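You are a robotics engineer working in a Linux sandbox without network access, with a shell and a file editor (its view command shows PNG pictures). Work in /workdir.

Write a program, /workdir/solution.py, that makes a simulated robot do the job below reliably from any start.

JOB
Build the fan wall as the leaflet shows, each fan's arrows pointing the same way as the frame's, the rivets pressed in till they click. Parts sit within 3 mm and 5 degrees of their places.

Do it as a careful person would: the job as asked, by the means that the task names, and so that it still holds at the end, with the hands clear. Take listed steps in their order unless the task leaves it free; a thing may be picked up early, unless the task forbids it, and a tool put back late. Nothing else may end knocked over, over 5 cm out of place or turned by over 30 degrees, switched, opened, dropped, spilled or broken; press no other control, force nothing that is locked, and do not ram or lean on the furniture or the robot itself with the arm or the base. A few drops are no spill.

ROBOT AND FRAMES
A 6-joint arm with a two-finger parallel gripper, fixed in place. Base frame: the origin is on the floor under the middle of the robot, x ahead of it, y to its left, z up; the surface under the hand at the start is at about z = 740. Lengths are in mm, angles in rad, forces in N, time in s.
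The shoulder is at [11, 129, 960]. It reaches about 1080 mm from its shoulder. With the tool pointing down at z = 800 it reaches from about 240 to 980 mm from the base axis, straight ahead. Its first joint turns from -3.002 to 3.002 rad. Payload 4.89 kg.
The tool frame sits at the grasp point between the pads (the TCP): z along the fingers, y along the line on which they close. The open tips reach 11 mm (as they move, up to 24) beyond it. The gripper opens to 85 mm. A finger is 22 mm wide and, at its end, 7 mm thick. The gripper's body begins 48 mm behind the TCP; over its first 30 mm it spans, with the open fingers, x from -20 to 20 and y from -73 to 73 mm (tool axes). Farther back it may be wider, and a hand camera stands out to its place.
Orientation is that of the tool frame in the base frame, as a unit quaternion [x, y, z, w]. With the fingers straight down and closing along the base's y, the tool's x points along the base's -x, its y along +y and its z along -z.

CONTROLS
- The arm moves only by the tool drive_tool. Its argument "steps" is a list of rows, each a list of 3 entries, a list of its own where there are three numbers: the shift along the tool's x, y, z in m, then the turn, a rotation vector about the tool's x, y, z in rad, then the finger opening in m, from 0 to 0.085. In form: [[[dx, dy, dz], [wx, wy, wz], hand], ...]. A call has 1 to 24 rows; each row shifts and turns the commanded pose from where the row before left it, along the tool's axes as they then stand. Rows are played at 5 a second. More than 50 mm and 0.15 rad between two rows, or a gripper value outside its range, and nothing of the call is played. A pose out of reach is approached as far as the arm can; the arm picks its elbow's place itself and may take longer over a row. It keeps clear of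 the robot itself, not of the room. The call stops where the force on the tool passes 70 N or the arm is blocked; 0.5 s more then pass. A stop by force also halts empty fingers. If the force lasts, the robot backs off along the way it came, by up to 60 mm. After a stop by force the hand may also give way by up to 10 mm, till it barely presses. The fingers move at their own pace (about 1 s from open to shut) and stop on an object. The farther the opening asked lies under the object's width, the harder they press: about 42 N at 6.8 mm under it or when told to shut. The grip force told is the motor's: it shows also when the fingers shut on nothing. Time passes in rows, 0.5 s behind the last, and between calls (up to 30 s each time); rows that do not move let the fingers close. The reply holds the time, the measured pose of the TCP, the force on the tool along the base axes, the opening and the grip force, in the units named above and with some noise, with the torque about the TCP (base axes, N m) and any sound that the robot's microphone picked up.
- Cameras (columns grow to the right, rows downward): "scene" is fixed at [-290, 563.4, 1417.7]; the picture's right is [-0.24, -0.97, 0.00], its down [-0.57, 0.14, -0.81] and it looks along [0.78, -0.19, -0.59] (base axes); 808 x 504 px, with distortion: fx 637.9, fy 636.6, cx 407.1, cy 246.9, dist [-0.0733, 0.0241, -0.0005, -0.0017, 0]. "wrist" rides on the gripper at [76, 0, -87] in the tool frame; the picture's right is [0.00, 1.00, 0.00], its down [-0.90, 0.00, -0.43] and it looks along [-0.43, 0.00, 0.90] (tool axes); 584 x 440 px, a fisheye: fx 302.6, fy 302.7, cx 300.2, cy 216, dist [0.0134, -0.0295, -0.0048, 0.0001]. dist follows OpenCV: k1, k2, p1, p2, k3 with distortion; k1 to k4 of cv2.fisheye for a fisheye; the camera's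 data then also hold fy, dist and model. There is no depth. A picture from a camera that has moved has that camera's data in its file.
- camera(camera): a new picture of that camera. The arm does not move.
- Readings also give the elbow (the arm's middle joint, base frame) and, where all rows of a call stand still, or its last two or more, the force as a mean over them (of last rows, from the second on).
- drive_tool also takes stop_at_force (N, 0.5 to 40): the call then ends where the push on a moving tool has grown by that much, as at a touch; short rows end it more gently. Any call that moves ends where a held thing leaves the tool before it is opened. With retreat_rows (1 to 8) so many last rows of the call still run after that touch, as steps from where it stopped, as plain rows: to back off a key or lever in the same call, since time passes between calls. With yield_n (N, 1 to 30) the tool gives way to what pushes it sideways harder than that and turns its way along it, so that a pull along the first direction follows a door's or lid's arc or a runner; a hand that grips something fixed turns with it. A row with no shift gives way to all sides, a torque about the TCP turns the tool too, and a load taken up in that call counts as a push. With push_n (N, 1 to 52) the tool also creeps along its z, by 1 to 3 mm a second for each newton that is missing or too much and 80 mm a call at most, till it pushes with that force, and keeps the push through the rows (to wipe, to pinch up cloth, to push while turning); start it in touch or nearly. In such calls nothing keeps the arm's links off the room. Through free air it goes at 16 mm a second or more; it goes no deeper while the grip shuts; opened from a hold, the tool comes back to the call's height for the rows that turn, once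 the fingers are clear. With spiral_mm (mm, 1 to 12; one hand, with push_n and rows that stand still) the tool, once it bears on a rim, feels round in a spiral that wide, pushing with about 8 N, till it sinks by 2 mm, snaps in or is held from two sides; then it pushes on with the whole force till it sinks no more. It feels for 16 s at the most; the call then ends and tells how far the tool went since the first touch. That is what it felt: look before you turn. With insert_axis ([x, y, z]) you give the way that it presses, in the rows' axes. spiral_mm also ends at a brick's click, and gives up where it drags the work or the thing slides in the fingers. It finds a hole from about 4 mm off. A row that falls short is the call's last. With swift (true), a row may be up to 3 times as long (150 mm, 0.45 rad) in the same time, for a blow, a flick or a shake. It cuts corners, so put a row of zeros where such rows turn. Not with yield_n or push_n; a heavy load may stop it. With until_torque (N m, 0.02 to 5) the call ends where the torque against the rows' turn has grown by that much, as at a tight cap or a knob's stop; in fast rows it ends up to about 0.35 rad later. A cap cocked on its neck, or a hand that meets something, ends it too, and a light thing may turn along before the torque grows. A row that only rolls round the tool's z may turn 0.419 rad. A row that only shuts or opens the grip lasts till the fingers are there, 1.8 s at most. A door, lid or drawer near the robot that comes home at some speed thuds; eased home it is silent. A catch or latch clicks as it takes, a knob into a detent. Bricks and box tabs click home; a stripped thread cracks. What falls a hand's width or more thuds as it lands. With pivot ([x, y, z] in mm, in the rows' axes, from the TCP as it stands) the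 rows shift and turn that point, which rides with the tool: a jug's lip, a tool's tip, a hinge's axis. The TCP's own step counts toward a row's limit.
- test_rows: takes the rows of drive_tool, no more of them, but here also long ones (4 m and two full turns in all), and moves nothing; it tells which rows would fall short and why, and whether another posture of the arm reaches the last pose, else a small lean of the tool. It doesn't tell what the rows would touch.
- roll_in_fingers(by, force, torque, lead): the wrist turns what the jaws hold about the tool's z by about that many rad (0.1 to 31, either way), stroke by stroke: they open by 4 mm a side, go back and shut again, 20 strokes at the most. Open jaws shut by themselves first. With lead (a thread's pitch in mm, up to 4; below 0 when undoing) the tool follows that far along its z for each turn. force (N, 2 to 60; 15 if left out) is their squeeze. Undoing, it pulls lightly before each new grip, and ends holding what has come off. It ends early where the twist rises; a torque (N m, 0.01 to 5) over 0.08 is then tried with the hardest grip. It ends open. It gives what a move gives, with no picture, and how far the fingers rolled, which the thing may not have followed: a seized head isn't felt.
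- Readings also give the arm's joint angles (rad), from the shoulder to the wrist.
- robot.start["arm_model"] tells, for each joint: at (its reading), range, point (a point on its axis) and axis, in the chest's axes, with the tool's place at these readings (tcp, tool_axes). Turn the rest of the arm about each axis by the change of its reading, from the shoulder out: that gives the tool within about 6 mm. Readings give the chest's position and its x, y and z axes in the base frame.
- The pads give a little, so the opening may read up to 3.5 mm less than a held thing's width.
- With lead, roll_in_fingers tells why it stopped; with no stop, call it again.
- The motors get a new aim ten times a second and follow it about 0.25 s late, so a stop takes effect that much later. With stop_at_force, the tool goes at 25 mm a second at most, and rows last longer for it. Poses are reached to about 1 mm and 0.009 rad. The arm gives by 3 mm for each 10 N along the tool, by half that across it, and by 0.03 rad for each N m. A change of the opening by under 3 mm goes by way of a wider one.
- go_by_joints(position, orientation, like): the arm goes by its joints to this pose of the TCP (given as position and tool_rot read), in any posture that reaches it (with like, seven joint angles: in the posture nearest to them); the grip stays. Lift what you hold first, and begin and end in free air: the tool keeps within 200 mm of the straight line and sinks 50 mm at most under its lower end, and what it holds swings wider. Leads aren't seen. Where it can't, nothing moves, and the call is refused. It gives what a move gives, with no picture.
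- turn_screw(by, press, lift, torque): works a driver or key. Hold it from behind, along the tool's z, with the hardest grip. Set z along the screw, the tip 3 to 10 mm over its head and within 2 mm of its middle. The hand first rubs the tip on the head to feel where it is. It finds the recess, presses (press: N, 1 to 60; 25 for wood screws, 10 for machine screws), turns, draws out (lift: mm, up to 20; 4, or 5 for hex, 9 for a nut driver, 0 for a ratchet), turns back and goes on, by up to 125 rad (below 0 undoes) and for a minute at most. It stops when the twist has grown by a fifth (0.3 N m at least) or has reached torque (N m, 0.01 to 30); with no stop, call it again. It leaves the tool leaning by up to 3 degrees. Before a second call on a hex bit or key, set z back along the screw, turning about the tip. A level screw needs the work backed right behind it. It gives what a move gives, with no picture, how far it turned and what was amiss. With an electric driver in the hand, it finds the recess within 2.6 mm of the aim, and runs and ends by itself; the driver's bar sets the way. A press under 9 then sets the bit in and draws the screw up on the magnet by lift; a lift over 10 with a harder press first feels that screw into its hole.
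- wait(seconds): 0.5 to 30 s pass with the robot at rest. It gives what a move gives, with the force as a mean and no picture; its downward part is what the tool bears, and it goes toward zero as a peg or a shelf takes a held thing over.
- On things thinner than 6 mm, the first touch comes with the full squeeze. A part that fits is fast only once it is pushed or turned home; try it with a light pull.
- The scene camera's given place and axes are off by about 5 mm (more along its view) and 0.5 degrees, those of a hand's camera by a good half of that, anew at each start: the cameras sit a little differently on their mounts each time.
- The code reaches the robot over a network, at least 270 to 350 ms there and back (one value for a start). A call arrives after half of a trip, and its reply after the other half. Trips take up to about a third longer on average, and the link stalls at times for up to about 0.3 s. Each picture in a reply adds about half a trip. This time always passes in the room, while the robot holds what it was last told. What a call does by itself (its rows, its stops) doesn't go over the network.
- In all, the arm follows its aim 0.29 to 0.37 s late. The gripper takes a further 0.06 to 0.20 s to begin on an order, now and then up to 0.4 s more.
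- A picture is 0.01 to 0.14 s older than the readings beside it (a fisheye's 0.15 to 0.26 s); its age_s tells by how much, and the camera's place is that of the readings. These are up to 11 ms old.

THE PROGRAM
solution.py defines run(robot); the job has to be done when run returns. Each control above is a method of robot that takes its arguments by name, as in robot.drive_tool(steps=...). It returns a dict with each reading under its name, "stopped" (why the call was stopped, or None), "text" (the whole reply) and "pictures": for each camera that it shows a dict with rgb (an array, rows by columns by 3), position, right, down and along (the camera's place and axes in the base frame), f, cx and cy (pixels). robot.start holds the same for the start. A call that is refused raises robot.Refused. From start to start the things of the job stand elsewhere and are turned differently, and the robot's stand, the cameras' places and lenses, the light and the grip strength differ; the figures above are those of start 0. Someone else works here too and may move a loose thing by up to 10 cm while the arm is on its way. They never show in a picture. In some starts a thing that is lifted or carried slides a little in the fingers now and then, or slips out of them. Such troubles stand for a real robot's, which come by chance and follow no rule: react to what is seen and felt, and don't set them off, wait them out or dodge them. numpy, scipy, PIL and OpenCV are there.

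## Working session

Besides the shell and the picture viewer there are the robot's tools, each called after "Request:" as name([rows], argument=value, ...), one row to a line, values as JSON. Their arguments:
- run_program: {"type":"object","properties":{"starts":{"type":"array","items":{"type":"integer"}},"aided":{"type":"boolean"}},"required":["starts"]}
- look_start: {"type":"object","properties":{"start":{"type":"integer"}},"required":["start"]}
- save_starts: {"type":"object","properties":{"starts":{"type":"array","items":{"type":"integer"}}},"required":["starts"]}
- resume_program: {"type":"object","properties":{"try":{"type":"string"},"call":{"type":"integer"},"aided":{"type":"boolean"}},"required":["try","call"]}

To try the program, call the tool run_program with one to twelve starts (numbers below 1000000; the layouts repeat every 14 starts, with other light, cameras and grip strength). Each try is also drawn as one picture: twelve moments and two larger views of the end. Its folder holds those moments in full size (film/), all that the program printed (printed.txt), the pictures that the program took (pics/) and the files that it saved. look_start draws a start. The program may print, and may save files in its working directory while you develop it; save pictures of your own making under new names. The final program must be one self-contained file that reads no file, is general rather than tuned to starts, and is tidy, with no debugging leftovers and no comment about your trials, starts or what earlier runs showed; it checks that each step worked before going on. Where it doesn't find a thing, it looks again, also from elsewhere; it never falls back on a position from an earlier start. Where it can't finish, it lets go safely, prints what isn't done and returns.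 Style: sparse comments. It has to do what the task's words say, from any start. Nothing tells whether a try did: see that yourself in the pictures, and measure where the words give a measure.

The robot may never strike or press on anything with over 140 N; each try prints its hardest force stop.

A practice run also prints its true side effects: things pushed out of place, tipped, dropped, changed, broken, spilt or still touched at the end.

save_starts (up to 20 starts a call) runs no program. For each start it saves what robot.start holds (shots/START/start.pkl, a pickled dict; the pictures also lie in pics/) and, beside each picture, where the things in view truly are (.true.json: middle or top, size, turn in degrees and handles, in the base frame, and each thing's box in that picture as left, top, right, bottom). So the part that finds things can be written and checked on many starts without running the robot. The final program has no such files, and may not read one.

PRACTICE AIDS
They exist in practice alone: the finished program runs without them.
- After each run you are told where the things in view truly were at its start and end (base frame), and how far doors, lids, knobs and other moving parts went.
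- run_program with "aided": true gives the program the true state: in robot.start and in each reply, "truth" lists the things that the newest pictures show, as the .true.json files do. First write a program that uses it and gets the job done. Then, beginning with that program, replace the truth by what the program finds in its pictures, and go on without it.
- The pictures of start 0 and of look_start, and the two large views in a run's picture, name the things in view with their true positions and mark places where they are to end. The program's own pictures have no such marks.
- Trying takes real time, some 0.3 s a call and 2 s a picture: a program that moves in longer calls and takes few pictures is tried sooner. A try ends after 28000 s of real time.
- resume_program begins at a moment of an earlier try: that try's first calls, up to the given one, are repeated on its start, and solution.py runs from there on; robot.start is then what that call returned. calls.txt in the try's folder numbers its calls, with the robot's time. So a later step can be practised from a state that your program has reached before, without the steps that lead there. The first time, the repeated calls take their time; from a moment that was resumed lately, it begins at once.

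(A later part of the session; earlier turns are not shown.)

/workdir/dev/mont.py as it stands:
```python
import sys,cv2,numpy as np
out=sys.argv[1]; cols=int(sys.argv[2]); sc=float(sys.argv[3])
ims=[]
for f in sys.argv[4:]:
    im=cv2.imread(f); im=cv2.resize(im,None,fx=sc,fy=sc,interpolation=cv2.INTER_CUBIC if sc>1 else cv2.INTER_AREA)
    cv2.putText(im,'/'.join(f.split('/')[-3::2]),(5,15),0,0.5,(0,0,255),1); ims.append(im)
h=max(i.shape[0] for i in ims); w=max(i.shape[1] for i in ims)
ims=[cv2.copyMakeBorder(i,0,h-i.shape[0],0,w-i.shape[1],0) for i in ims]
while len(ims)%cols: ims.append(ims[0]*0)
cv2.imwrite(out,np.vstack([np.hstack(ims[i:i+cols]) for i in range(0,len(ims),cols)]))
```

```bash
cd /workdir; ls runs runs/008*/pics | head -100; cat runs/008*/printed.txt | cut -c1-260
```

```text
runs:
002_start1
003_start0
004_start0
005_start0
006_start0
007_start0
008_start0

runs/008_start0/pics:
195_wrist.json
195_wrist.png
198_wrist.json
198_wrist.png
206_wrist.json
206_wrist.png
209_wrist.json
209_wrist.png
211_wrist.json
211_wrist.png
212_scene.json
212_scene.png
217_wrist.json
217_wrist.png
218_scene.json
218_scene.png
221_wrist.json
221_wrist.png
223_wrist.json
223_wrist.png
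226_wrist.json
226_wrist.png
227_scene.json
227_scene.png
231_wrist.json
231_wrist.png
233_wrist.json
233_wrist.png
235_wrist.json
235_wrist.png
239_wrist.json
239_wrist.png
240_scene.json
240_scene.png
244_wrist.json
244_wrist.png
246_wrist.json
246_wrist.png
247_scene.json
247_scene.png
249_wrist.json
249_wrist.png
251_wrist.json
251_wrist.png
253_wrist.json
253_wrist.png
254_scene.json
254_scene.png
272_wrist.json
272_wrist.png
273_scene.json
273_scene.png
276_wrist.json
276_wrist.png
277_scene.json
277_scene.png
282_wrist.json
282_wrist.png
284_wrist.json
284_wrist.png
286_wrist.json
286_wrist.png
288_wrist.json
288_wrist.png
289_scene.json
289_scene.png
293_wrist.json
293_wrist.png
295_wrist.json
295_wrist.png
296_scene.json
296_scene.png
298_wrist.json
298_wrist.png
300_wrist.json
300_wrist.png
302_wrist.json
302_wrist.png
303_scene.json
303_scene.png
321_wrist.json
321_wrist.png
322_scene.json
322_scene.png
 225.8 over     [387.4 399.1 818.1] err [-1.2  0.6 -0.5] [ 1.  2. -3.] F [-0.8  0.4  0. ] [-0.01, 0.03, 0.03] w 39.8 0.0 
 228.8          [388.  399.2 778.4] err [-0.6  0.7 -0.2] [ 1.  2. -3.] F [-0.6  0.   0. ] [0.0, -0.02, 0.03] w 39.8 0.0 
 230.0 trim     [388.  399.3 778.6] err [-1.   1.3 -0.1] [ 1.  2. -3.] F [-0.4 -0.4  0.3] [0.0, -0.02, 0.0] w 39.8 0.1 
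 231.2 trim     [389.  399.1 778.5] err [-0.4  1.7 -0.1] [ 1.  2. -3.] F [ 0.7  0.1 -0.3] [0.0, 0.01, -0.02] w 39.8 0.0 
 232.4 trim     [388.9 399.1 778.5] err [-0.3  2.1 -0.2] [ 1.  2. -3.] F [ 0.2 -0.1 -1.5] [0.0, 0.02, 0.02] w 39.8 0.1 
 233.5 trim     [388.9 399.1 778.5] err [-0.1  2.5 -0.2] [ 1.  2. -3.] F [-0.5 -0.3 -0.2] [-0.04, -0.01, -0.02] w 39.8 0.1 
 234.7 trim     [387.8 397.9 778.7] err [-0.9  1.7 -0.1] [ 1.  2. -3.] F [0.9 0.  0.3] [-0.01, 0.0, 0.02] w 39.8 0.0 
   trimmed [-0.8 -0.6  0.1]
 236.4 grip     [387.9 398.1 778.8] err [-0.8  1.9  0. ] [ 1.  2. -3.] F [1.1 0.6 1. ] [0.02, -0.03, -0.04] w 13.8 42.1 ['mean force: [0.28, 0.07, 0.24]']
off [-0.14632325  0.79283582 -0.0009331 ]
 238.4          [387.6 398.  808.6] err [-1.1  1.8 -0.2] [ 1.  2. -3.] F [ 0.2  0.1 -2.3] [-0.06, 0.0, 0.0] w 13.8 42.0 
 241.4 over     [507.4 493.5 894.4] err [1.2 3.  0.8] [-3. -1. -4.] F [-0.3  0.2 -2.1] [-0.02, 0.01, 0.0] w 13.8 41.4 
 243.7          [505.2 493.9 875.5] err [-1.   3.4 -0.1] [-3. -1. -4.] F [ 1.1 -0.5 -2.7] [-0.01, 0.02, 0.01] w 13.8 42.0 
 244.8 trim     [506.5 490.  874.9] err [-0.4  1.8 -0.7] [-3. -1. -4.] F [ 0.6 -0.1 -1.9] [-0.02, 0.0, -0.02] w 13.8 42.1 
 246.0 trim     [506.4 490.2 875.3] err [-0.3  1.7 -0.8] [-3. -1. -4.] F [ 0.4  0.  -0.9] [0.02, 0.02, -0.01] w 13.8 41.7 
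   trimmed [ 0.2 -0.3 -0.3]
 248.9 enter    [506.1 490.5 863.7] err [-0.6  2.   2.6] [-2.  1. -4.] F [-0.8  0.8  3.6] [-0.03, 0.04, -0.05] w 13.8 41.5 
 251.9 grip     [506.  490.5 863.9] err [-0.7  2.   2.8] [-2.  1. -3.] F [-0.9  0.   0.4] [0.0, -0.01, 0.01] w 24.0 0.1 ['mean force: [0.06, 0.01, -0.49]']
 253.2          [504.1 489.8 920.6] err [-2.6  1.3 -0.5] [-2.  1. -3.] F [0.1 0.4 0.5] [0.01, 0.0, -0.01] w 24.0 0.0 
 258.3 over     [497.2 483.8 899.5] err [-1.1  2.3 -0.5] [-2. -1. -3.] F [1.1 0.  0. ] [0.02, 0.01, -0.01] w 85.4 0.0 
check [ 0.54232718 -0.18673822 -0.81915204] [ 0.94551858 -0.32556815  0.        ]
 264.4 over     [527.1 258.2 798.3] err [-2.   4.3  0.7] [ 0. -3. -5.] F [ 0.7  0.4 -0.2] [0.0, 0.02, -0.01] w 30.4 0.0 
 267.6          [527.6 255.8 768.3] err [-1.5  1.9  0.7] [ 2. -3. -3.] F [-0.4 -0.6 -0.6] [-0.04, 0.0, 0.04] w 30.4 0.0 
 268.7 trim     [528.2 254.7 767.3] err [-2.   2.1  0.3] [ 2. -2. -3.] F [0.1 0.  0. ] [-0.06, 0.0, 0.02] w 30.4 0.0 
 269.8 trim     [528.9 254.3 767.1] err [-1.9  2.3 -0.1] [ 2. -2. -3.] F [-0.1  0.2 -0.4] [-0.01, 0.02, -0.01] w 30.4 0.1 
   trimmed [-0.2  0.4 -0.5]
 271.9 grip     [528.9 254.3 767.1] err [-1.9  2.3 -0.1] [ 2. -2. -3.] F [-0.3 -0.9 -0.8] [0.02, 0.0, -0.02] w 16.9 41.4 ['mean force: [-0.29, 0.04, 0.13]']
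[-1.36957062  0.         21.75776418] [ 0.81868306 -0.00277841  0.57423892]
 273.9          [528.7 254.2 797.4] err [-2.1  2.2  0.2] [ 2. -2. -3.] F [0.5 0.2 0.3] [-0.01, -0.01, 0.03] w 16.9 41.5 
axis [ 0.00261463 -0.0012418  -0.99999581]
 281.7 over     [601.4 382.2 890.1] err [-2.3  3.4  1. ] [ 2. -1.  1.] F [ 0.9 -0.3 -0.1] [0.03, -0.05, 0.01] w 16.9 41.9 
 283.9          [602.5 381.8 875.3] err [-1.2  3.   1.2] [ 2. -2.  3.] F [-0.9 -0.3  0. ] [0.02, 0.01, -0.02] w 16.9 41.7 
 285.0 trim     [602.7 379.8 874.3] err [-1.9  3.2  1. ] [ 2. -2.  3.] F [ 1.  -0.3 -0.4] [-0.03, 0.02, -0.03] w 16.9 41.2 
 286.1 trim     [603.6 378.5 874.3] err [-1.7  2.6  1.2] [ 2. -2.  3.] F [-0.2  0.1 -0.3] [0.02, 0.0, -0.01] w 16.9 42.4 
   trimmed [-0.1 -0.3  0.2]
 289.6 enter    [603.8 377.4 859.5] err [-1.5  1.5  0.4] [ 2. -2.  3.] F [ 0.5 -1.  -0.8] [0.01, -0.01, 0.01] w 16.9 42.0 
 291.9 grip     [603.8 377.4 859.6] err [-1.5  1.5  0.5] [ 2. -2.  3.] F [-0.6  0.3  0.2] [0.01, -0.02, -0.01] w 24.4 0.1 ['mean force: [-0.4, 0.1, -0.04]']
 293.6          [591.4 363.  892.6] err [-0.2  2.4 -0.9] [ 2. -2.  3.] F [-0.4 -0.2 -1. ] [0.01, -0.02, -0.01] w 24.4 0.1 
 299.2 over     [615.3 395.  901.7] err [-0.8  2.3  1.3] [ 1. -3.  0.] F [ 0.7  0.2 -0.7] [0.0, 0.01, 0.02] w 0.0 34.1 
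 304.4 touch    [615.5 394.8 871.2] err [-0.6  2.1  1.8] [ 0. -4.  0.] F [0.4 0.8 2.6] [-0.01, -0.01, -0.02] w 0.0 32.3 
 306.0 press    [615.7 394.7 870. ] err [-0.4  2.   2.1] [-1. -4.  0.] F [ 0.4 -0.8  4.1] [-0.01, 0.03, 0.02] w 0.0 31.7 ['mean force: [-0.7, -0.36, 3.48]', 'heard: snap']
 307.5 press    [615.7 394.5 870. ] err [-0.4  1.8  3.6] [ 2. -5.  0.] F [0.3 1.  6.4] [0.05, 0.01, 0.01] w 0.0 31.4 ['mean force: [0.05, 1.52, 6.47]']
 309.0 press    [615.7 394.4 869.9] err [-0.4  1.7  5. ] [ 4. -6. -1.] F [-1.2  2.  10.7] [0.05, 0.05, 0.0] w 0.0 31.8 ['mean force: [-0.7, 1.94, 10.37]']
 310.6 press    [615.8 394.4 869.9] err [-0.3  1.7  6.5] [ 4. -6. -1.] F [-1.6  0.9 13.1] [0.05, 0.02, -0.02] w 0.0 31.5 ['mean force: [-1.05, 1.42, 12.34]']
 312.1 press    [615.8 394.4 869.8] err [-0.3  1.7  7.9] [ 3. -8. -1.] F [-2.8  1.2 14.7] [0.02, 0.04, -0.03] w 0.0 32.2 ['mean force: [-2.02, 1.3, 14.99]']
 313.7 press    [615.9 394.5 869.8] err [-0.2  1.8  9.4] [ 3. -8. -1.] F [-2.   1.4 19. ] [-0.01, 0.06, -0.03] w 0.0 32.1 ['mean force: [-2.55, 0.84, 18.43]']
 315.2 press    [616.1 394.6 869.7] err [ 0.   1.9 10.8] [ 2. -7. -1.] F [-4.2 -1.6 21.1] [-0.08, 0.05, -0.01] w 0.0 31.9 ['mean force: [-4.33, -1.6, 20.74]']
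 316.8 press    [616.1 394.6 869.7] err [ 0.   1.9 12.3] [  0. -11.   0.] F [-1.6 -2.3 22.9] [-0.05, 0.07, 0.05] w 0.0 31.9 ['mean force: [-1.95, -2.46, 23.11]']
 318.4 press    [616.2 394.7 869.7] err [ 0.1  2.  13.8] [  0. -11.   0.] F [-2.2 -2.5 25. ] [-0.09, 0.01, -0.03] w 0.0 31.5 ['mean force: [-2.73, -2.61, 25.3]']
 319.9 press    [616.1 394.8 869.6] err [ 0.   2.1 15.2] [  2. -11.   0.] F [-3.6 -2.6 29.3] [-0.07, 0.06, 0.0] w 0.0 31.4 ['mean force: [-3.33, -2.85, 29.01]']
 321.5 press    [616.2 394.9 869.6] err [ 0.1  2.2 16.7] [  1. -13.   0.] F [-3.3 -2.8 33.4] [-0.14, 0.09, 0.03] w 0.0 31.8 ['mean force: [-4.52, -3.28, 33.14]']
 323.0 press    [616.4 395.  869.6] err [ 0.3  2.3 18.2] [  5. -10.   0.] F [-7.  -0.4 35. ] [-0.05, 0.14, -0.01] w 0.0 32.3 ['mean force: [-5.79, -1.0, 35.39]']
 324.7 press    [616.5 395.5 869.8] err [ 0.4  2.8 19.9] [  6. -13.  -1.] F [-5.  -2.  38.9] [-0.05, 0.09, -0.06] w 0.0 31.7 ['mean force: [-4.38, -1.37, 39.09]']
 326.2 press    [616.8 395.6 869.8] err [ 0.7  2.9 21.4] [  5. -15.   0.] F [-5.  -1.8 42.2] [-0.07, 0.1, 0.0] w 0.0 31.8 ['mean force: [-4.88, -1.76, 41.28]']
 327.5          [615.6 394.3 878.7] err [-0.5  1.6  0.3] [-1. -2.  0.] F [-1.4 -0.5  0.1] [-0.01, 0.01, -0.01] w 0.0 34.0 
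check [ 0.14701577 -0.6916548  -0.70710678] [ 0.20791169 -0.9781476   0.        ]
 336.2 over     [563.9 198.  798.4] err [-0.6  2.7  2.1] [ 0. -0. -2.] F [-0.2  0.2 -0.7] [0.0, -0.02, -0.01] w 30.0 0.1 
 339.4          [563.2 198.  768.7] err [-1.3  2.7  2.4] [ 3. -2.  0.] F [-0.1 -1.   1.8] [0.01, -0.06, -0.01] w 30.0 0.0 
 340.5 trim     [564.  197.3 767.4] err [-1.4  3.9  2.8] [ 4. -4.  1.] F [-3.5  1.2  5.4] [0.09, -0.12, 0.05] w 29.6 0.1 
 341.6 trim     [564.4 193.8 764.9] err [-1.3  1.8  1.1] [ 3. -2.  0.] F [-0.4  0.5  0.9] [-0.03, -0.02, -0.01] w 30.2 0.1 
 342.8 trim     [564.7 195.3 766.5] err [-1.   2.2  1.7] [ 2. -1. -1.] F [ 0.  -0.8 -0.1] [0.01, 0.02, 0.0] w 30.2 0.1 
   trimmed [ 0.2 -0.   0.2]
 345.1 grip     [564.7 195.3 766.4] err [-1.   2.2  1.6] [ 2. -1. -1.] F [-0.1 -0.6  0.3] [0.02, -0.01, 0.01] w 0.0 33.5 ['mean force: [-0.02, 0.1, 0.01]']
[-3.79398356  0.         21.4877758 ] [ 7.08398531e-01 -5.25856373e-04  7.05812471e-01]
 347.1          [564.9 194.5 797.2] err [-0.8  1.4  2.4] [ 3. -2.  0.] F [ 0.7 -0.5 -0.1] [0.02, 0.0, 0.01] w 0.0 33.7 
axis [-8.23529850e-04 -1.71527703e-03 -9.99998190e-01]
 353.1 over     [531.4 446.6 890.6] err [0.4 2.1 0.3] [-1.  5. -2.] F [-0.4 -0.5 -1.1] [-0.01, -0.01, -0.01] w 0.0 33.3 
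 355.3          [531.7 446.8 875.8] err [0.7 2.3 0.5] [-1.  5. -2.] F [ 0.3 -0.8  0.1] [0.01, 0.01, 0.05] w 0.0 33.5 
 356.4 trim     [531.2 445.6 875.8] err [0.7 2.7 0.9] [-1.  5. -2.] F [0.7 0.2 0.5] [-0.02, -0.02, -0.02] w 0.0 33.6 
 357.5 trim     [531.  444.6 875.7] err [0.6 2.5 1.2] [-1.  5. -2.] F [-0.7 -0.5  1.3] [-0.01, -0.02, -0.02] w 0.0 33.9 
   trimmed [-0.   0.1  0.4]
 361.0 enter    [529.5 444.3 861.8] err [-0.9  2.2  1.3] [-1.  5. -2.] F [-0.6 -0.4 -0.3] [0.0, 0.0, -0.01] w 0.0 34.3 
 363.5 grip     [531.  442.9 862. ] err [0.6 0.8 1.5] [-1.  4. -5.] F [ 3.  -1.6 -0.6] [0.01, 0.03, -0.05] w 24.1 0.0 ['mean force: [2.27, -1.89, 0.06]']
 365.2          [517.4 431.2 899.3] err [-1.2  2.3  1.1] [ 2.  4. -1.] F [-0.2  0.2 -0.2] [-0.03, 0.01, 0.03] w 24.1 0.0 
 370.6 over     [542.2 459.6 902.2] err [-0.7  1.8  1.8] [-3.  3. -1.] F [1.2 0.2 1.1] [-0.01, 0.02, 0.01] w 0.0 33.6 
 375.8 touch    [541.6 461.  871.1] err [-1.3  3.2  1.7] [-3.  3. -1.] F [ 0.6  0.3 -0.8] [0.01, 0.03, 0.02] w 0.0 33.7 
 377.3 press    [542.9 460.7 869.4] err [-0.   2.9  1.5] [-3.  3. -1.] F [-1.  -0.4 -0.3] [0.01, 0.0, 0.02] w 0.0 33.4 ['mean force: [0.18, -0.28, -0.27]']
 378.8 press    [542.9 460.7 868.3] err [-0.   2.9  1.9] [-3.  3. -1.] F [0.2 0.2 1.1] [0.02, 0.01, -0.01] w 0.0 34.4 ['mean force: [-0.22, 0.2, -0.19]']
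 380.4 press    [542.8 460.9 866.6] err [-0.1  3.1  1.7] [-3.  3. -1.] F [ 0.4 -0.6  0.8] [0.0, 0.0, -0.02] w 0.0 33.7 ['mean force: [0.1, -0.02, -0.28]']
 381.9 press    [542.9 460.9 865.5] err [-0.   3.1  2.1] [-3.  3. -1.] F [ 0.2  0.2 -0.3] [-0.01, 0.01, -0.03] w 0.0 33.8 ['mean force: [-0.02, 0.27, -0.1]']
 383.5 press    [542.7 460.8 863.3] err [-0.2  3.   1.4] [-3.  3. -1.] F [ 0.8 -1.  -0.6] [-0.04, 0.0, 0.01] w 0.0 33.9 ['mean force: [-0.09, -0.3, 0.38]']
 385.1 press    [542.6 460.9 862.5] err [-0.3  3.1  2.1] [-3.  3. -1.] F [0.2 0.1 0.4] [-0.02, 0.0, 0.0] w 0.0 33.6 ['mean force: [-0.08, 0.31, -0.03]']
 386.7 press    [542.6 460.8 861.2] err [-0.3  3.   2.3] [-3.  3. -1.] F [ 0.2 -0.2 -0.7] [-0.05, 0.01, 0.01] w 0.0 33.8 ['mean force: [-0.2, -0.17, 0.09]']
 388.2 press    [542.6 460.1 859.3] err [-0.3  2.3  1.9] [-3.  3. -1.] F [-0.1 -1.   0. ] [-0.03, 0.02, -0.05] w 0.0 33.7 ['mean force: [0.26, 0.17, 0.08]']
 389.7 press    [542.6 460.1 858.8] err [-0.3  2.3  2.9] [-2.  1. -1.] F [-1.2  0.2  2.9] [0.0, 0.01, 0.02] w 0.0 33.0 ['mean force: [-0.59, -0.16, 2.29]']
 391.2 press    [542.6 460.1 858.8] err [-0.3  2.3  4.4] [-2.  1. -1.] F [-1.  -1.   5.6] [0.03, 0.05, -0.03] w 0.0 32.0 ['mean force: [-1.09, -0.42, 4.3]']
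 392.8 press    [542.6 460.1 858.8] err [-0.3  2.3  5.9] [-2.  1. -1.] F [-2.1 -0.9  9.6] [0.0, 0.01, -0.01] w 0.0 31.9 ['mean force: [-1.67, -0.89, 8.78]']
 394.3 press    [542.4 459.6 858.8] err [-0.5  1.8  7.4] [-2.  1. -1.] F [-2.5 -1.1 10.3] [0.0, 0.04, 0.01] w 0.0 31.8 ['mean force: [-2.24, -1.07, 11.13]']
 395.9 press    [542.5 459.8 858.8] err [-0.4  2.   8.9] [-4.  1.  2.] F [-2.7 -4.3 15.5] [-0.05, 0.13, -0.01] w 0.0 32.1 ['mean force: [-3.56, -4.3, 15.39]']
 397.5 press    [542.5 459.8 858.8] err [-0.4  2.  10.4] [-1. -2.  2.] F [-3.1 -3.4 16.6] [-0.02, 0.07, 0.03] w 0.0 32.1 ['mean force: [-3.14, -2.52, 17.19]']
 398.6          [541.1 460.8 880.7] err [-1.8  3.   2.3] [-3. -1. -1.] F [ 0.  -0.3  0.7] [0.02, 0.03, 0.01] w 0.0 33.7 
```

View /workdir/runs/008_start0/film.png

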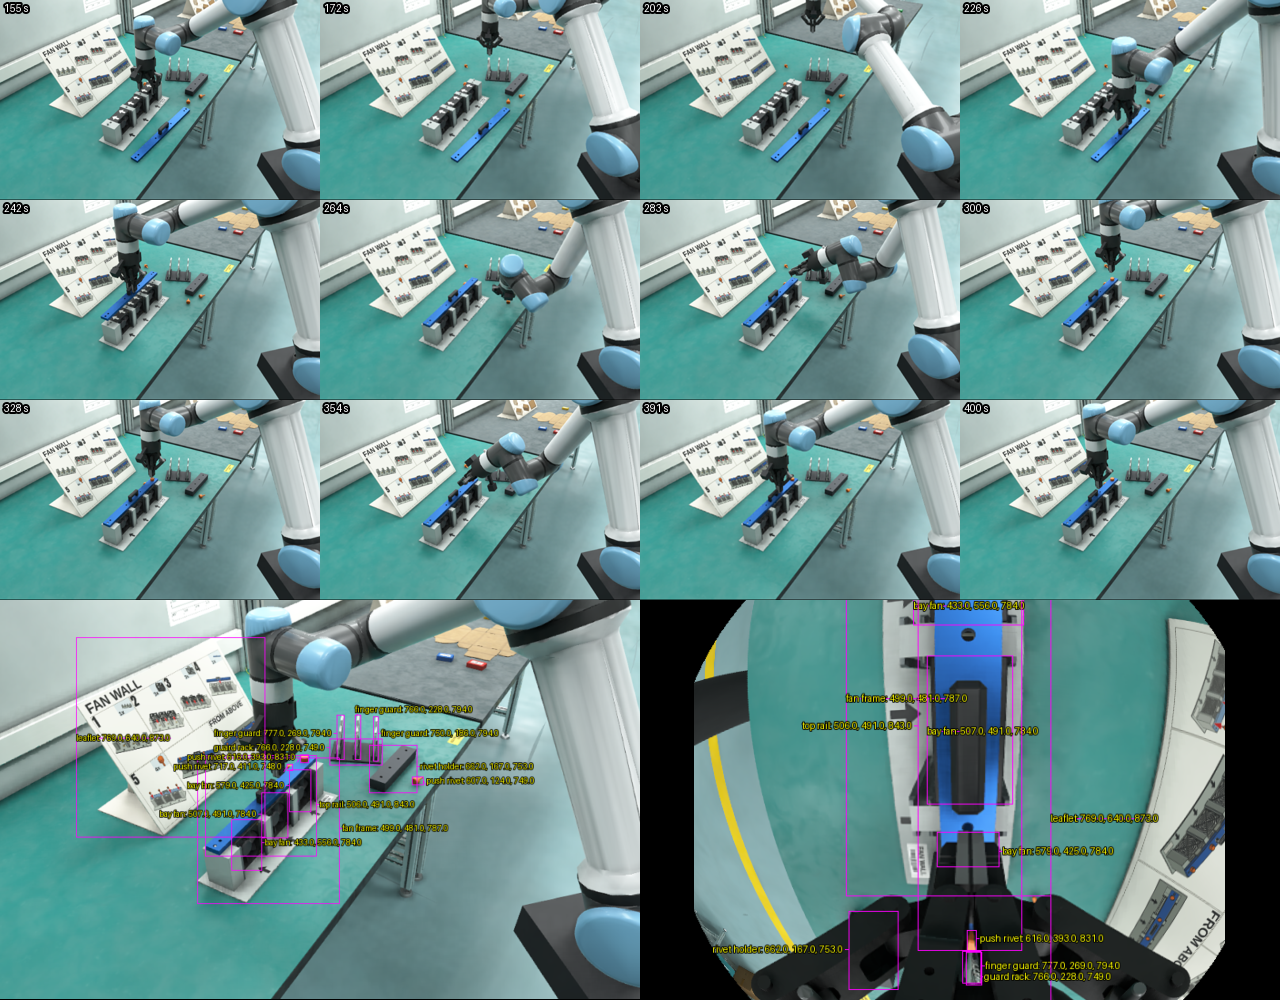

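```bash
cd /workdir; P=runs/008_start0/pics; python3 dev/mont.py v/a.png 3 1 $P/{195,206,209,211,217,221,223,226,231}_wrist.png;  python3 dev/mont.py v/b.png 3 1 $P/{233,235,239,244,246,249,251,253,272}_wrist.png
```

```text
(no output)
```

View /workdir/v/a.png

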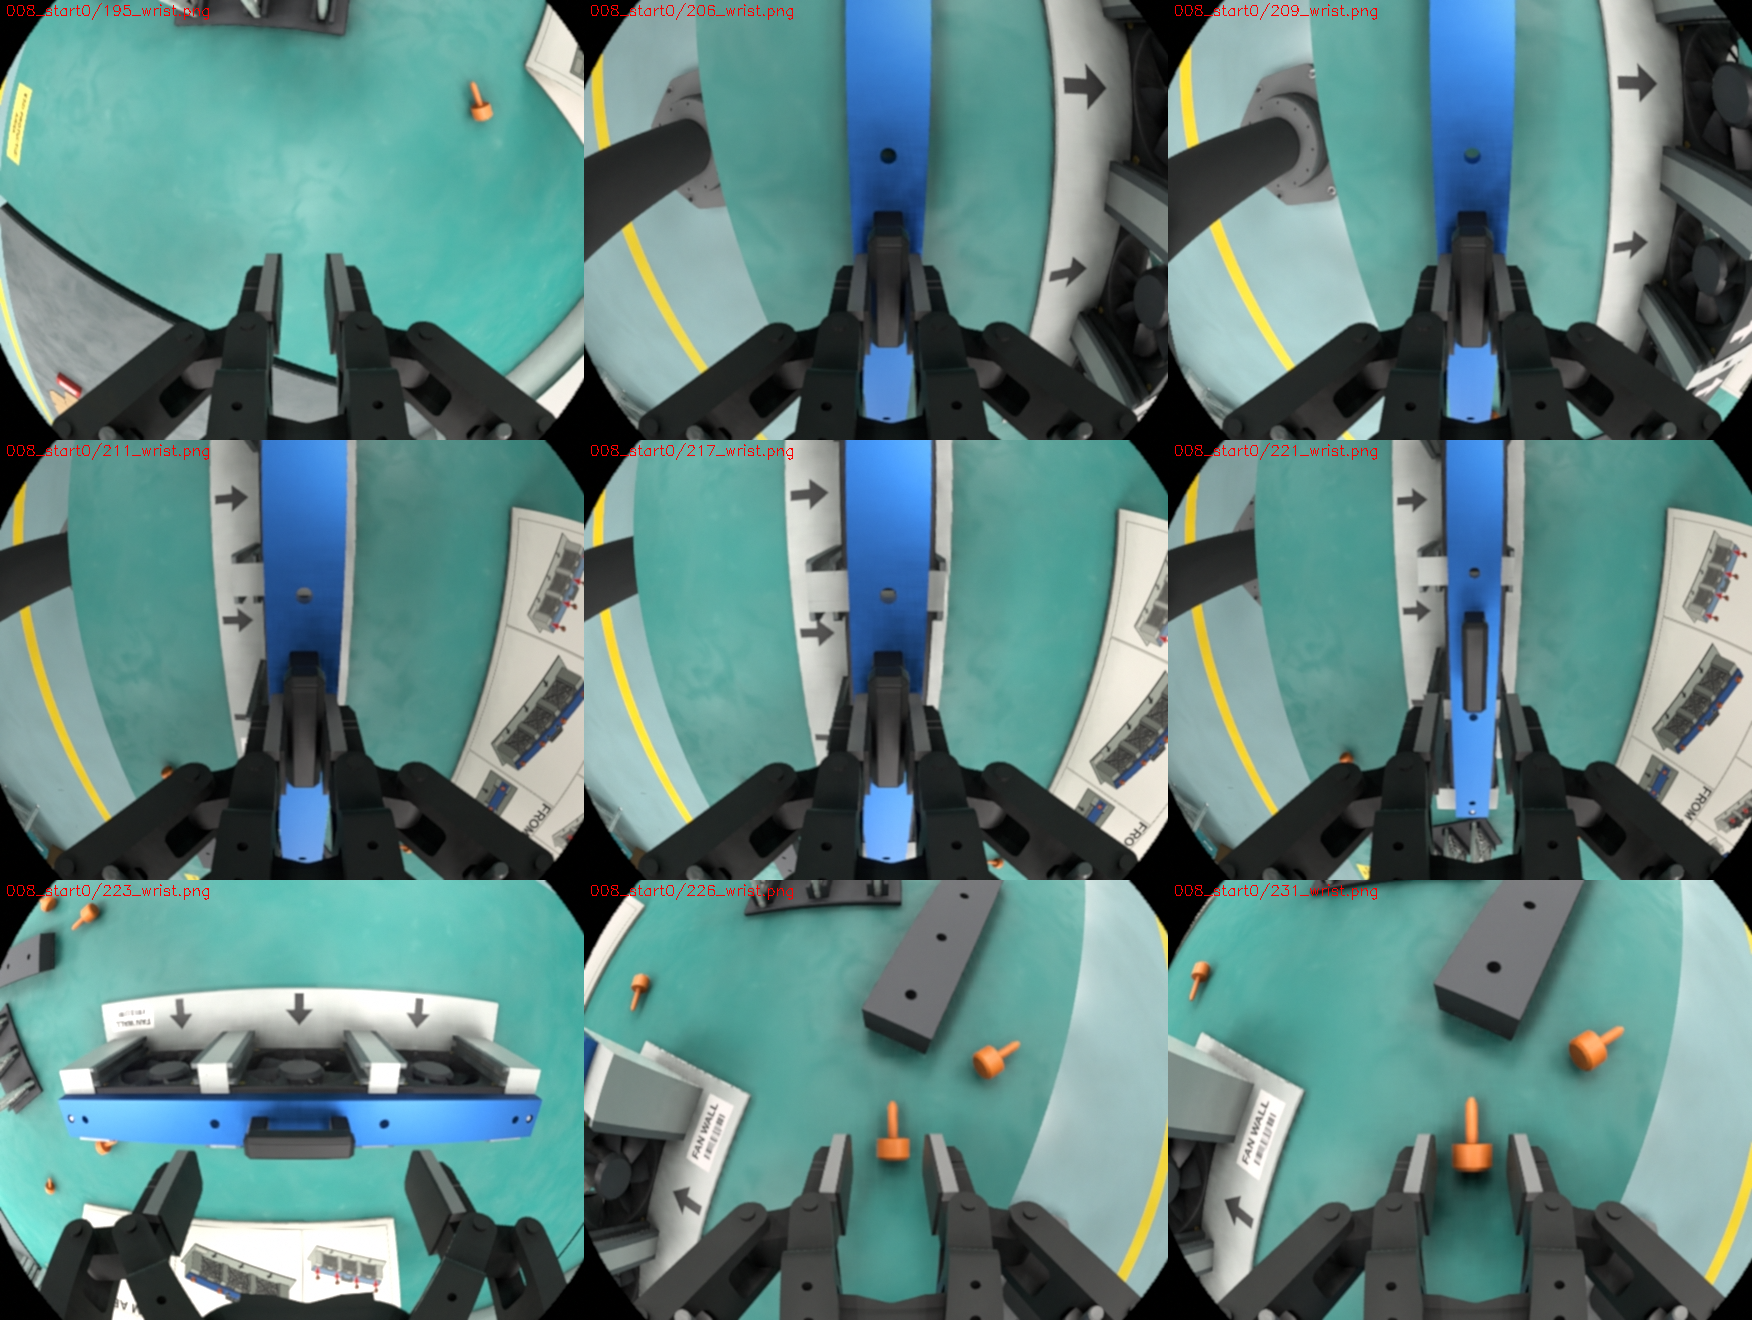

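View /workdir/v/b.png

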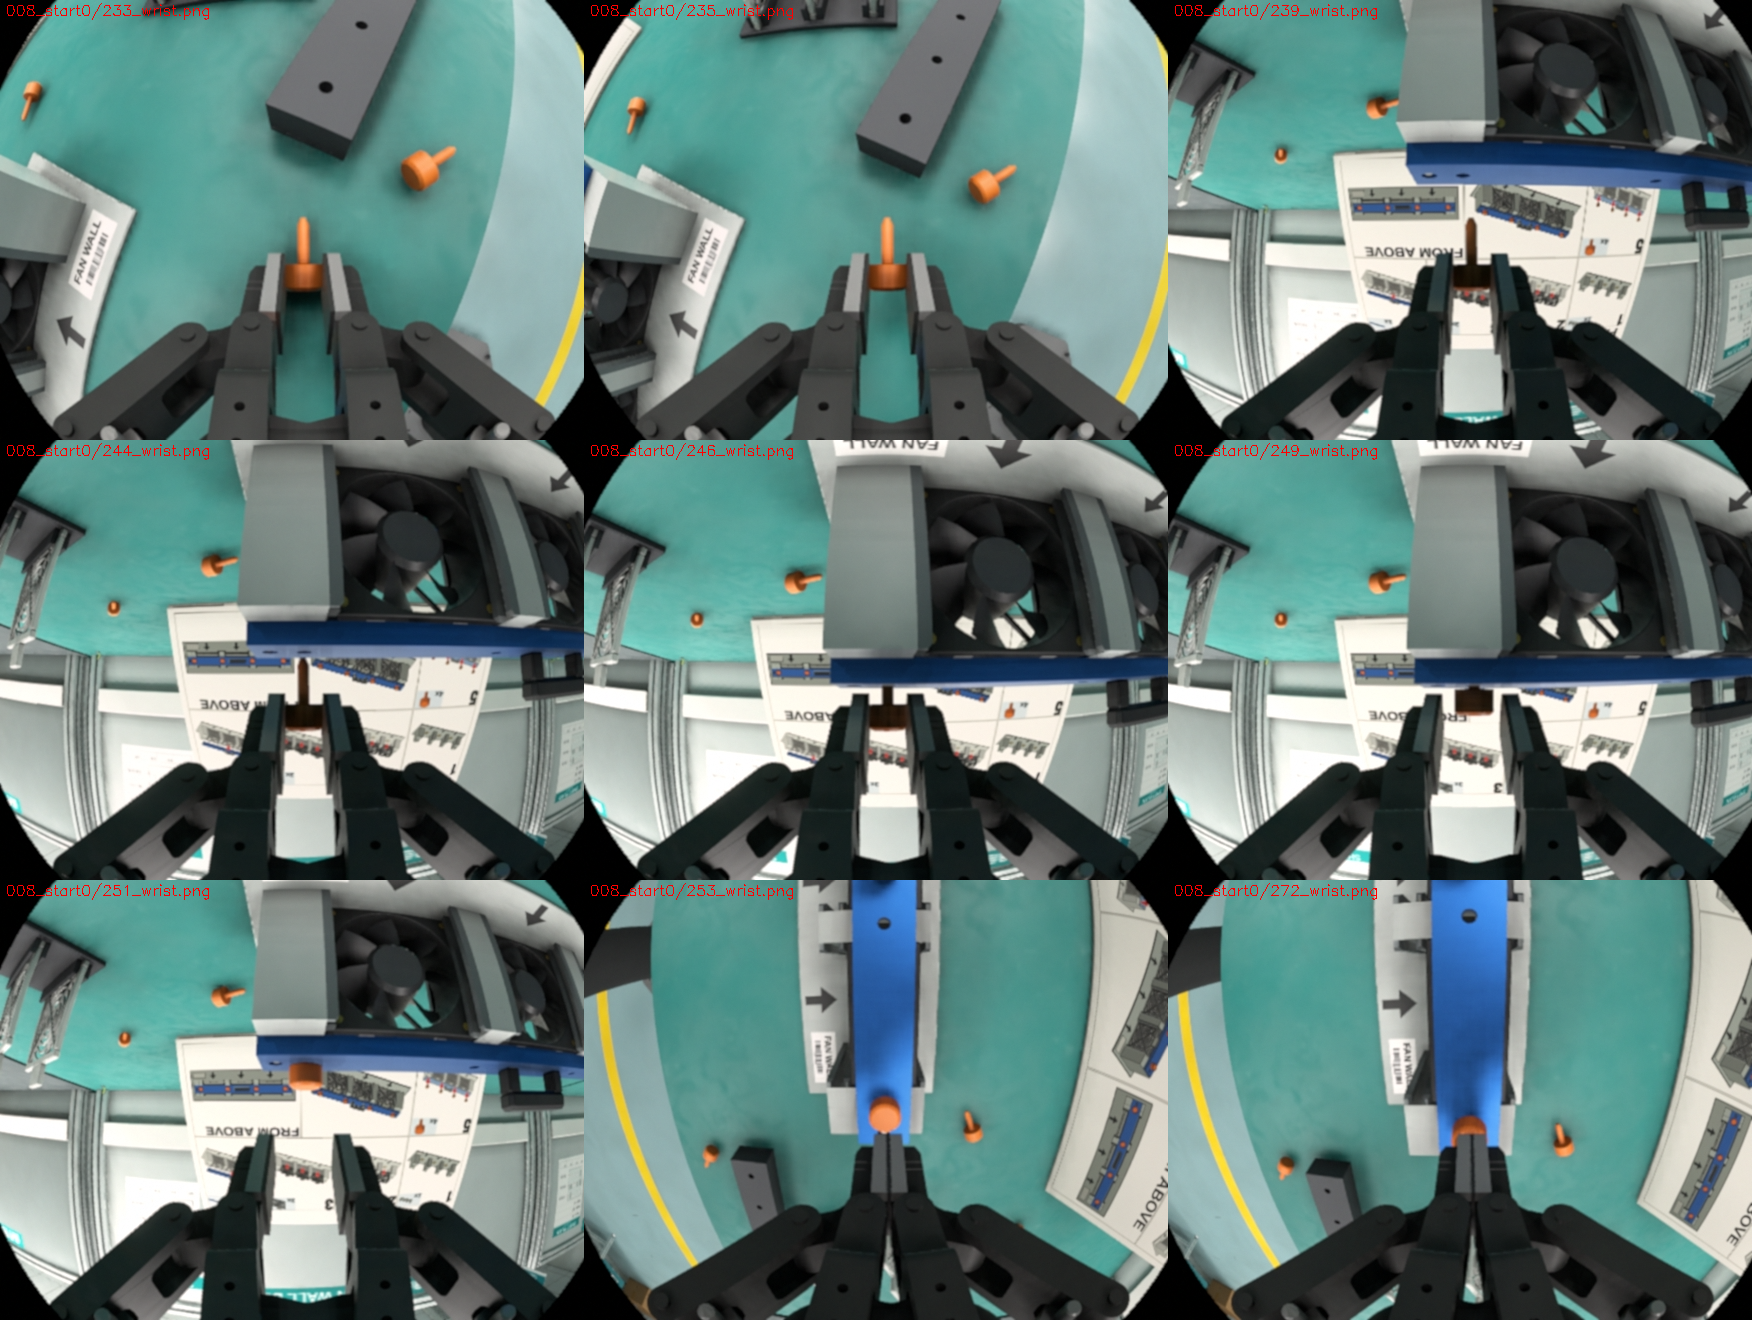

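```bash
cd /workdir; wc -l runs/007*/calls.txt runs/008*/calls.txt runs/006*/calls.txt; sed -n '1,5p;95,170p' runs/007*/calls.txt | cut -c1-170; head -20 runs/008*/calls.txt | cut -c1-200
```

```text
  211 runs/007_start0/calls.txt
  283 runs/008_start0/calls.txt
  111 runs/006_start0/calls.txt
  605 total
1 4.0 s drive_tool
2 5.2 s drive_tool
3 6.3 s drive_tool
4 7.8 s drive_tool
5 8.9 s drive_tool
95 134.2 s drive_tool
96 134.6 s camera
97 137.5 s drive_tool
98 137.9 s camera
99 138.5 s camera
100 139.8 s drive_tool
101 140.9 s drive_tool
102 142.0 s drive_tool
103 143.1 s drive_tool
104 144.2 s drive_tool
105 145.4 s drive_tool
106 146.5 s drive_tool
107 148.9 s drive_tool
108 152.8 s drive_tool
109 154.7 s drive_tool
110 156.2 s drive_tool
111 158.7 s drive_tool
112 159.1 s camera
113 161.4 s drive_tool
114 162.6 s drive_tool
115 163.7 s drive_tool
116 164.8 s drive_tool
117 166.0 s drive_tool
118 167.1 s drive_tool
119 168.8 s drive_tool
120 169.2 s camera
121 170.8 s drive_tool
122 171.2 s camera
123 175.1 s drive_tool
124 175.4 s camera
125 176.0 s camera
126 177.3 s drive_tool
127 178.4 s drive_tool
128 179.6 s drive_tool
129 180.8 s drive_tool
130 181.9 s drive_tool
131 183.0 s drive_tool
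132 185.3 s drive_tool
133 189.2 s drive_tool
134 191.4 s drive_tool
135 192.6 s drive_tool
136 192.9 s camera
137 197.4 s drive_tool
138 197.8 s camera
139 200.9 s drive_tool
140 202.1 s drive_tool
141 203.3 s drive_tool
142 204.4 s drive_tool
143 205.6 s drive_tool
144 206.7 s drive_tool
145 208.4 s drive_tool
146 208.9 s camera
147 210.6 s drive_tool
148 210.9 s camera
149 214.6 s drive_tool
150 214.9 s camera
151 215.4 s camera
152 216.8 s drive_tool
153 218.0 s drive_tool
154 219.1 s drive_tool
155 220.3 s drive_tool
156 221.4 s drive_tool
157 222.6 s drive_tool
158 225.0 s drive_tool
159 228.9 s drive_tool
160 230.9 s drive_tool
161 232.1 s drive_tool
162 232.4 s camera
163 236.6 s drive_tool
164 236.9 s camera
165 240.1 s drive_tool
166 241.2 s drive_tool
167 242.9 s drive_tool
168 243.3 s camera
169 245.0 s drive_tool
170 245.4 s camera
1 4.0 s drive_tool
2 5.2 s drive_tool
3 6.3 s drive_tool
4 7.8 s drive_tool
5 8.9 s drive_tool
6 10.5 s drive_tool
7 12.6 s drive_tool
8 14.0 s drive_tool
9 15.1 s drive_tool
10 16.8 s drive_tool
11 17.9 s drive_tool
12 19.5 s drive_tool
13 20.6 s drive_tool
14 20.9 s camera
15 24.2 s drive_tool
16 24.6 s camera
17 25.9 s drive_tool
18 27.0 s drive_tool
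19 28.1 s drive_tool
20 29.3 s drive_tool
```

```bash
cd /workdir; ls runs/007*/pics | grep png | tr '\n' ' '; head -70 runs/007*/printed.txt | cut -c1-200
```

```text
137_wrist.png 146_wrist.png 148_wrist.png 151_wrist.png 152_scene.png 164_wrist.png 167_wrist.png 176_wrist.png 178_wrist.png 180_wrist.png 181_scene.png 193_wrist.png 195_wrist.png 200_wrist.png 202_wrist.png 204_wrist.png 205_scene.png 213_wrist.png 219_wrist.png 221_wrist.png 230_wrist.png 232_wrist.png 234_wrist.png 235_scene.png 239_wrist.png 240_scene.png 243_wrist.png 245_wrist.png  158.7 over     [782.9 270.6 881.5] err [ 1.3 -0.2 -2. ] [-0. -2. -6.] F [ 0.2  0.7 -0.8] [-0.02, 0.02, -0.01] w 24.9 0.1 
 161.4          [782.2 271.  850.5] err [ 0.6  0.2 -3. ] [-0. -2. -6.] F [ 0.3  0.5 -0.1] [0.0, 0.0, 0.01] w 24.9 0.1 
 162.6 trim     [781.8 270.1 853.8] err [ 0.7 -0.5 -1.9] [-1. -4. -6.] F [-0.9  0.   0.8] [-0.02, -0.02, 0.01] w 24.9 0.0 
 163.7 trim     [781.8 270.2 853.7] err [ 0.9 -0.9 -1.8] [-1. -4. -6.] F [-0.4  0.5 -0.6] [0.03, 0.0, -0.01] w 24.9 0.0 
 164.8 trim     [781.2 271.2 853.7] err [ 0.4 -0.3 -1.7] [-1. -4. -6.] F [ 0.2 -0.1 -1.5] [0.0, 0.02, 0.02] w 24.9 0.1 
 166.0 trim     [781.7 269.9 853.7] err [ 0.7 -1.3 -1.6] [-0. -2. -6.] F [-0.5  0.6 -0.4] [0.02, 0.04, 0.0] w 24.9 0.0 
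 167.1 trim     [782.1 271.2 853.9] err [ 1.2 -0.6 -1.3] [-1. -4. -6.] F [0.4 0.7 0.1] [0.03, 0.0, -0.03] w 24.9 0.0 
   trimmed [0.5 0.4 0.4]
 168.8 grip     [782.1 271.1 853.8] err [ 1.2 -0.7 -1.4] [-1. -4.  3.] F [-1.2 -0.1  0.2] [0.02, -0.01, 0.01] w 4.8 38.9 ['mean force: [-0.15, -0.14, 0.16]']
off [ 0.38635007 -0.50599843 -0.00188511]
 170.8          [780.7 272.5 884.4] err [-0.2  0.7 -0.8] [-0. -2.  3.] F [ 0.4  0.  -0.1] [0.01, 0.03, 0.01] w 4.8 39.0 
 175.1 over     [415.6 535.5 951. ] err [-0.2 -0.1 -0.5] [ 1.  4. -1.] F [ 0.  -0.4  1.2] [0.03, 0.02, 0.0] w 4.8 39.0 
 177.3          [415.9 535.2 934.3] err [ 0.1 -0.4 -1.2] [ 3.  3. -3.] F [ 0.   0.6 -0.2] [0.0, -0.02, 0.0] w 4.8 38.8 
 178.4 trim     [416.  536.2 935.3] err [ 0.3  0.4 -1.1] [ 1.  4. -3.] F [1.1 0.4 0.2] [-0.01, 0.0, 0.02] w 4.8 39.1 
 179.6 trim     [416.8 534.8 935.1] err [ 1.2 -0.6 -1.5] [ 3.  3. -3.] F [ 0.1 -0.5 -0.4] [-0.03, -0.02, -0.03] w 4.8 38.8 
 180.8 trim     [415.6 535.2 936.4] err [ 0.7 -0.7 -0.5] [ 1.  4. -3.] F [-0.6 -1.1  0.5] [-0.01, -0.03, 0.0] w 4.8 39.3 
 181.9 trim     [416.1 536.1 935.1] err [ 1.1 -0.1 -1.2] [ 1.  4. -3.] F [0.  0.4 1.2] [-0.01, -0.01, 0.01] w 4.8 39.3 
 183.0 trim     [416.  536.1 935.2] err [ 1.2  0.3 -1.4] [ 1.  4. -3.] F [-0.3  0.  -0.4] [0.03, -0.03, 0.0] w 4.8 39.6 
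   trimmed [ 0.2  0.5 -0.3]
 185.3 enter    [415.8 535.1 921.6] err [ 1.  -0.7 -1. ] [ 1.  4. -3.] F [ 0.   0.  -0.4] [0.02, 0.0, -0.03] w 4.8 39.3 
 189.2 seat     [415.8 535.7 851.5] err [ 1.  -0.1  3. ] [ 3. -3. -3.] F [-3.1  2.  10.7] [-0.02, -0.03, -0.04] w 4.8 38.9 
 191.4 grip     [415.7 535.6 851.6] err [ 0.9 -0.2  3.1] [ 2. -5. -3.] F [-0.5  0.   0.6] [0.0, 0.01, 0.02] w 18.0 0.0 ['mean force: [-0.08, 0.33, 0.36]']
 192.6          [415.8 534.2 890.3] err [ 1.  -1.6  1.8] [ 3. -3. -3.] F [ 0.1 -0.3  0. ] [0.03, 0.02, 0.02] w 18.0 0.1 
 197.4 over     [765.4 227.5 886. ] err [-0.  -1.3  2.5] [-0. -2. -6.] F [-0.3  0.1  0. ] [0.0, -0.06, 0.0] w 25.0 0.0 
 200.9          [765.5 227.4 856.5] err [ 0.1 -1.4  3. ] [-0. -2. -6.] F [-0.2  0.4 -0.3] [-0.02, 0.01, 0.0] w 25.0 0.0 
 202.1 trim     [766.  228.4 853.4] err [ 0.6 -1.3  1.9] [-0. -2. -6.] F [-0.3 -0.9 -0.8] [-0.04, 0.01, 0.02] w 25.0 0.1 
 203.3 trim     [766.  228.4 853.4] err [ 1.  -1.5  1.8] [-0. -2. -6.] F [-0.6  0.2  0.4] [-0.01, -0.02, 0.0] w 25.0 0.1 
 204.4 trim     [765.9 228.5 852.6] err [ 1.3 -1.7  0.9] [-0. -2. -6.] F [-0.3 -0.3  0.7] [-0.02, -0.01, 0.03] w 25.0 0.0 
 205.6 trim     [764.7 228.6 853.6] err [ 0.4 -1.8  1.3] [-0. -2. -6.] F [0.7 0.6 0. ] [-0.01, -0.01, -0.01] w 25.0 0.0 
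 206.7 trim     [766.2 229.6 852.6] err [ 1.4 -0.9  0.3] [-0. -2. -6.] F [ 0.7 -0.6  0.5] [0.0, 0.01, -0.03] w 25.0 0.0 
   trimmed [ 0.8  0.8 -0.9]
 208.4 grip     [766.1 229.6 852.6] err [ 1.3 -0.9  0.3] [-0. -2.  5.] F [-1.2  0.2  0.2] [-0.02, 0.0, 0.01] w 4.7 39.3 ['mean force: [-0.08, -0.06, -0.05]']
off [ 3.24769011e-01 -1.02806104e+00 -1.00858677e-03]
 210.6          [765.5 229.6 882.6] err [ 0.7 -0.9  0.3] [-1. -4.  5.] F [-0.6 -0.2 -0.5] [0.0, 0.02, -0.02] w 4.7 39.4 
 214.6 over     [489.9 469.2 953.1] err [ 1.  -1.2  1.6] [-3. -3.  2.] F [ 0.1 -0.3  0.4] [0.0, -0.01, 0.04] w 4.7 39.4 
 216.8          [489.9 468.1 936.1] err [ 1.  -2.3  0.6] [-3. -3.  2.] F [-0.3  0.2  0.2] [-0.01, 0.01, 0.03] w 4.7 39.5 
 218.0 trim     [489.6 470.8 935.3] err [ 1.4 -1.3  0.1] [-3. -3.  2.] F [ 0.3  0.2 -1.4] [0.01, 0.0, 0.01] w 4.7 38.8 
 219.1 trim     [489.6 470.6 935.3] err [ 1.8 -1.2 -0. ] [-3. -3.  2.] F [ 0.2  0.2 -0.7] [-0.02, -0.01, -0.04] w 4.7 39.4 
 220.3 trim     [487.6 470.9 935. ] err [ 0.3 -0.8 -0.5] [-3. -3.  2.] F [ 0.3  0.2 -0.2] [-0.04, 0.0, -0.01] w 4.7 39.1 
 221.4 trim     [489.  470.6 936.4] err [ 0.8 -0.7  0.5] [-3. -3.  2.] F [0.7 0.4 0.4] [0.01, -0.02, 0.0] w 4.7 39.3 
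 222.6 trim     [489.  470.6 936.3] err [ 0.8 -0.6  1. ] [-3. -3.  2.] F [ 0.6 -0.4  0.3] [0.0, 0.02, -0.02] w 4.7 38.7 
   trimmed [0.1 0.2 0.8]
 225.0 enter    [489.  471.2 921.8] err [ 0.8 -0.   0.5] [-3. -3.  2.] F [-0.7 -0.1 -0.3] [-0.05, 0.02, 0.0] w 4.7 39.5 
 228.9 seat     [489.  471.3 850.6] err [0.8 0.1 2.1] [-4.  1.  2.] F [-5.2 -3.9  4.4] [-0.1, 0.12, -0.07] w 4.7 38.9 
 230.9 grip     [488.9 471.2 850.7] err [ 0.7 -0.   2.2] [-3. -3.  0.] F [ 0.2  0.  -0.3] [-0.02, 0.0, 0.02] w 18.0 0.0 ['mean force: [-0.01, 0.07, 0.07]']
 232.1          [489.  468.5 888.9] err [ 0.8 -2.7  0.4] [-1. -2.  0.] F [-0.6  0.5  0.4] [-0.04, -0.01, 0.0] w 18.0 0.0 
 236.6 over     [751.1 186.4 883.8] err [ 1.8 -0.3  0.3] [ 3. -5. -6.] F [-0.2 -0.7 -1. ] [0.0, -0.01, -0.03] w 24.9 0.1 
 240.1          [750.3 185.5 854.3] err [ 1.  -1.2  0.8] [ 3. -5. -6.] F [0.  0.3 0. ] [0.03, -0.01, -0.01] w 24.9 0.0 
 241.2 trim     [749.6 186.6 853. ] err [ 1. -1. -0.] [ 3. -5. -6.] F [0.1 0.  0.5] [0.0, -0.01, 0.01] w 24.9 0.0 
   trimmed [ 0.3 -0.1 -0.5]
 242.9 grip     [749.6 186.4 853.2] err [ 1.  -1.2  0.2] [ 1. -4. -4.] F [0.5 0.6 0.9] [0.0, 0.03, 0.01] w 4.8 39.1 ['mean force: [0.28, -0.03, -0.1]']
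off [ 0.3981467   0.2127642  -0.00084399]
 245.0          [749.4 187.  883.7] err [ 0.8 -0.6  0.7] [ 2. -2. -4.] F [-0.3  0.7 -0.6] [-0.01, -0.02, 0.0] w 4.8 39.2 
 248.5 over     [562.6 406.  952.3] err [0.4 0.8 0.8] [ 2. -1.  0.] F [ 0.1 -0.8  0.4] [0.03, -0.02, -0.02] w 4.8 38.8 
 250.8          [563.  404.8 937.4] err [ 0.8 -0.4  1.9] [-1. -2. -3.] F [1.  1.5 3.6] [-0.04, -0.05, -0.03] w 4.8 38.6 
 251.9 trim     [562.4 404.9 937.3] err [ 0.8 -0.6  3.1] [-3. -7. -1.] F [0.7 0.1 3.6] [-0.12, -0.1, -0.01] w 4.8 38.9 
 253.0 trim     [562.1 405.1 937.2] err [ 0.7 -0.6  4.2] [-5. -9. -3.] F [-0.6  0.2  6.1] [-0.22, -0.2, -0.05] w 4.8 38.8 
 254.2 trim     [562.4 405.3 937.2] err [ 0.9 -0.5  5.3] [-7. -6. -3.] F [-1.3  0.7  8.4] [-0.18, -0.17, -0.03] w 4.8 38.9 
 255.3 trim     [562.  405.9 936.8] err [0.7 0.2 6.1] [ -6. -11.  -3.] F [-0.6 -0.1 10.1] [-0.26, -0.23, -0.02] w 4.8 39.4 
 256.4 trim     [562.1 405.7 936.8] err [0.7 0.5 7. ] [ -4. -11.   0.] F [-1.1  0.6 12.8] [-0.22, -0.14, 0.01] w 4.8 39.1 
   trimmed [-0.1  0.5  1.3]
 257.9 enter    [562.5 405.4 936. ] err [ 1.1  0.2 20.2] [ -2. -10.   0.] F [-0.3  0.2  1.2] [-0.01, -0.01, -0.01] w 4.8 38.9 ["stopped in row 3: the force on the tool changed by as much as was asked;
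 275.9 spiral   [561.7 404.  932.6] err [ 0.3 -1.2 -3.4] [  6.  -0. -33.] F [-0.9  2.4  7.5] [0.11, -0.07, 0.04] w 4.8 39.3 ['mean force: [-1.11, 1.06, 7.68]', 'the tool went since the first touch: [-
 277.5 seat     [561.1 403.4 931.5] err [-0.6 -0.6 83. ] [ -2. -10. -24.] F [-0.1 -0.6  0.1] [0.0, 0.02, 0.01] w 4.8 39.0 ["stopped in row 4: the force on the tool changed by as much as was asked; the
 278.8 grip     [560.9 402.9 931.5] err [-0.8 -1.1  0. ] [  1.  -3. -24.] F [-0.9  0.5  0.3] [0.02, 0.03, -0.03] w 17.9 0.0 ['mean force: [0.1, -0.05, -0.04]']
 279.9          [560.7 402.9 971.2] err [-1.  -1.1 -0.3] [  1.  -3. -24.] F [-0.4  0.   0.5] [-0.05, -0.03, 0.0] w 17.9 0.1 
 283.6 over     [387.1 400.1 819.5] err [-1.5  1.6 -1.1] [  2.   4. -25.] F [-0.6  0.3 -0.1] [0.02, 0.0, 0.02] w 39.9 0.0 
 286.7          [388.3 400.  778.3] err [-0.3  1.5 -2.3] [  3.   3. -25.] F [0.1 0.4 0. ] [-0.01, 0.01, 0.03] w 39.9 0.1 
 287.8 trim     [389.2 398.5 780.9] err [ 0.4  1.1 -1.2] [  3.   3. -25.] F [-0.1  0.6 -0.8] [-0.01, -0.01, -0.02] w 39.9 0.1 
 288.9 trim     [388.  398.8 780.8] err [-0.4  1.4 -1.1] [  3.   3. -25.] F [-0.7  0.2 -0.6] [0.0, 0.01, 0.02] w 39.9 0.2 
```

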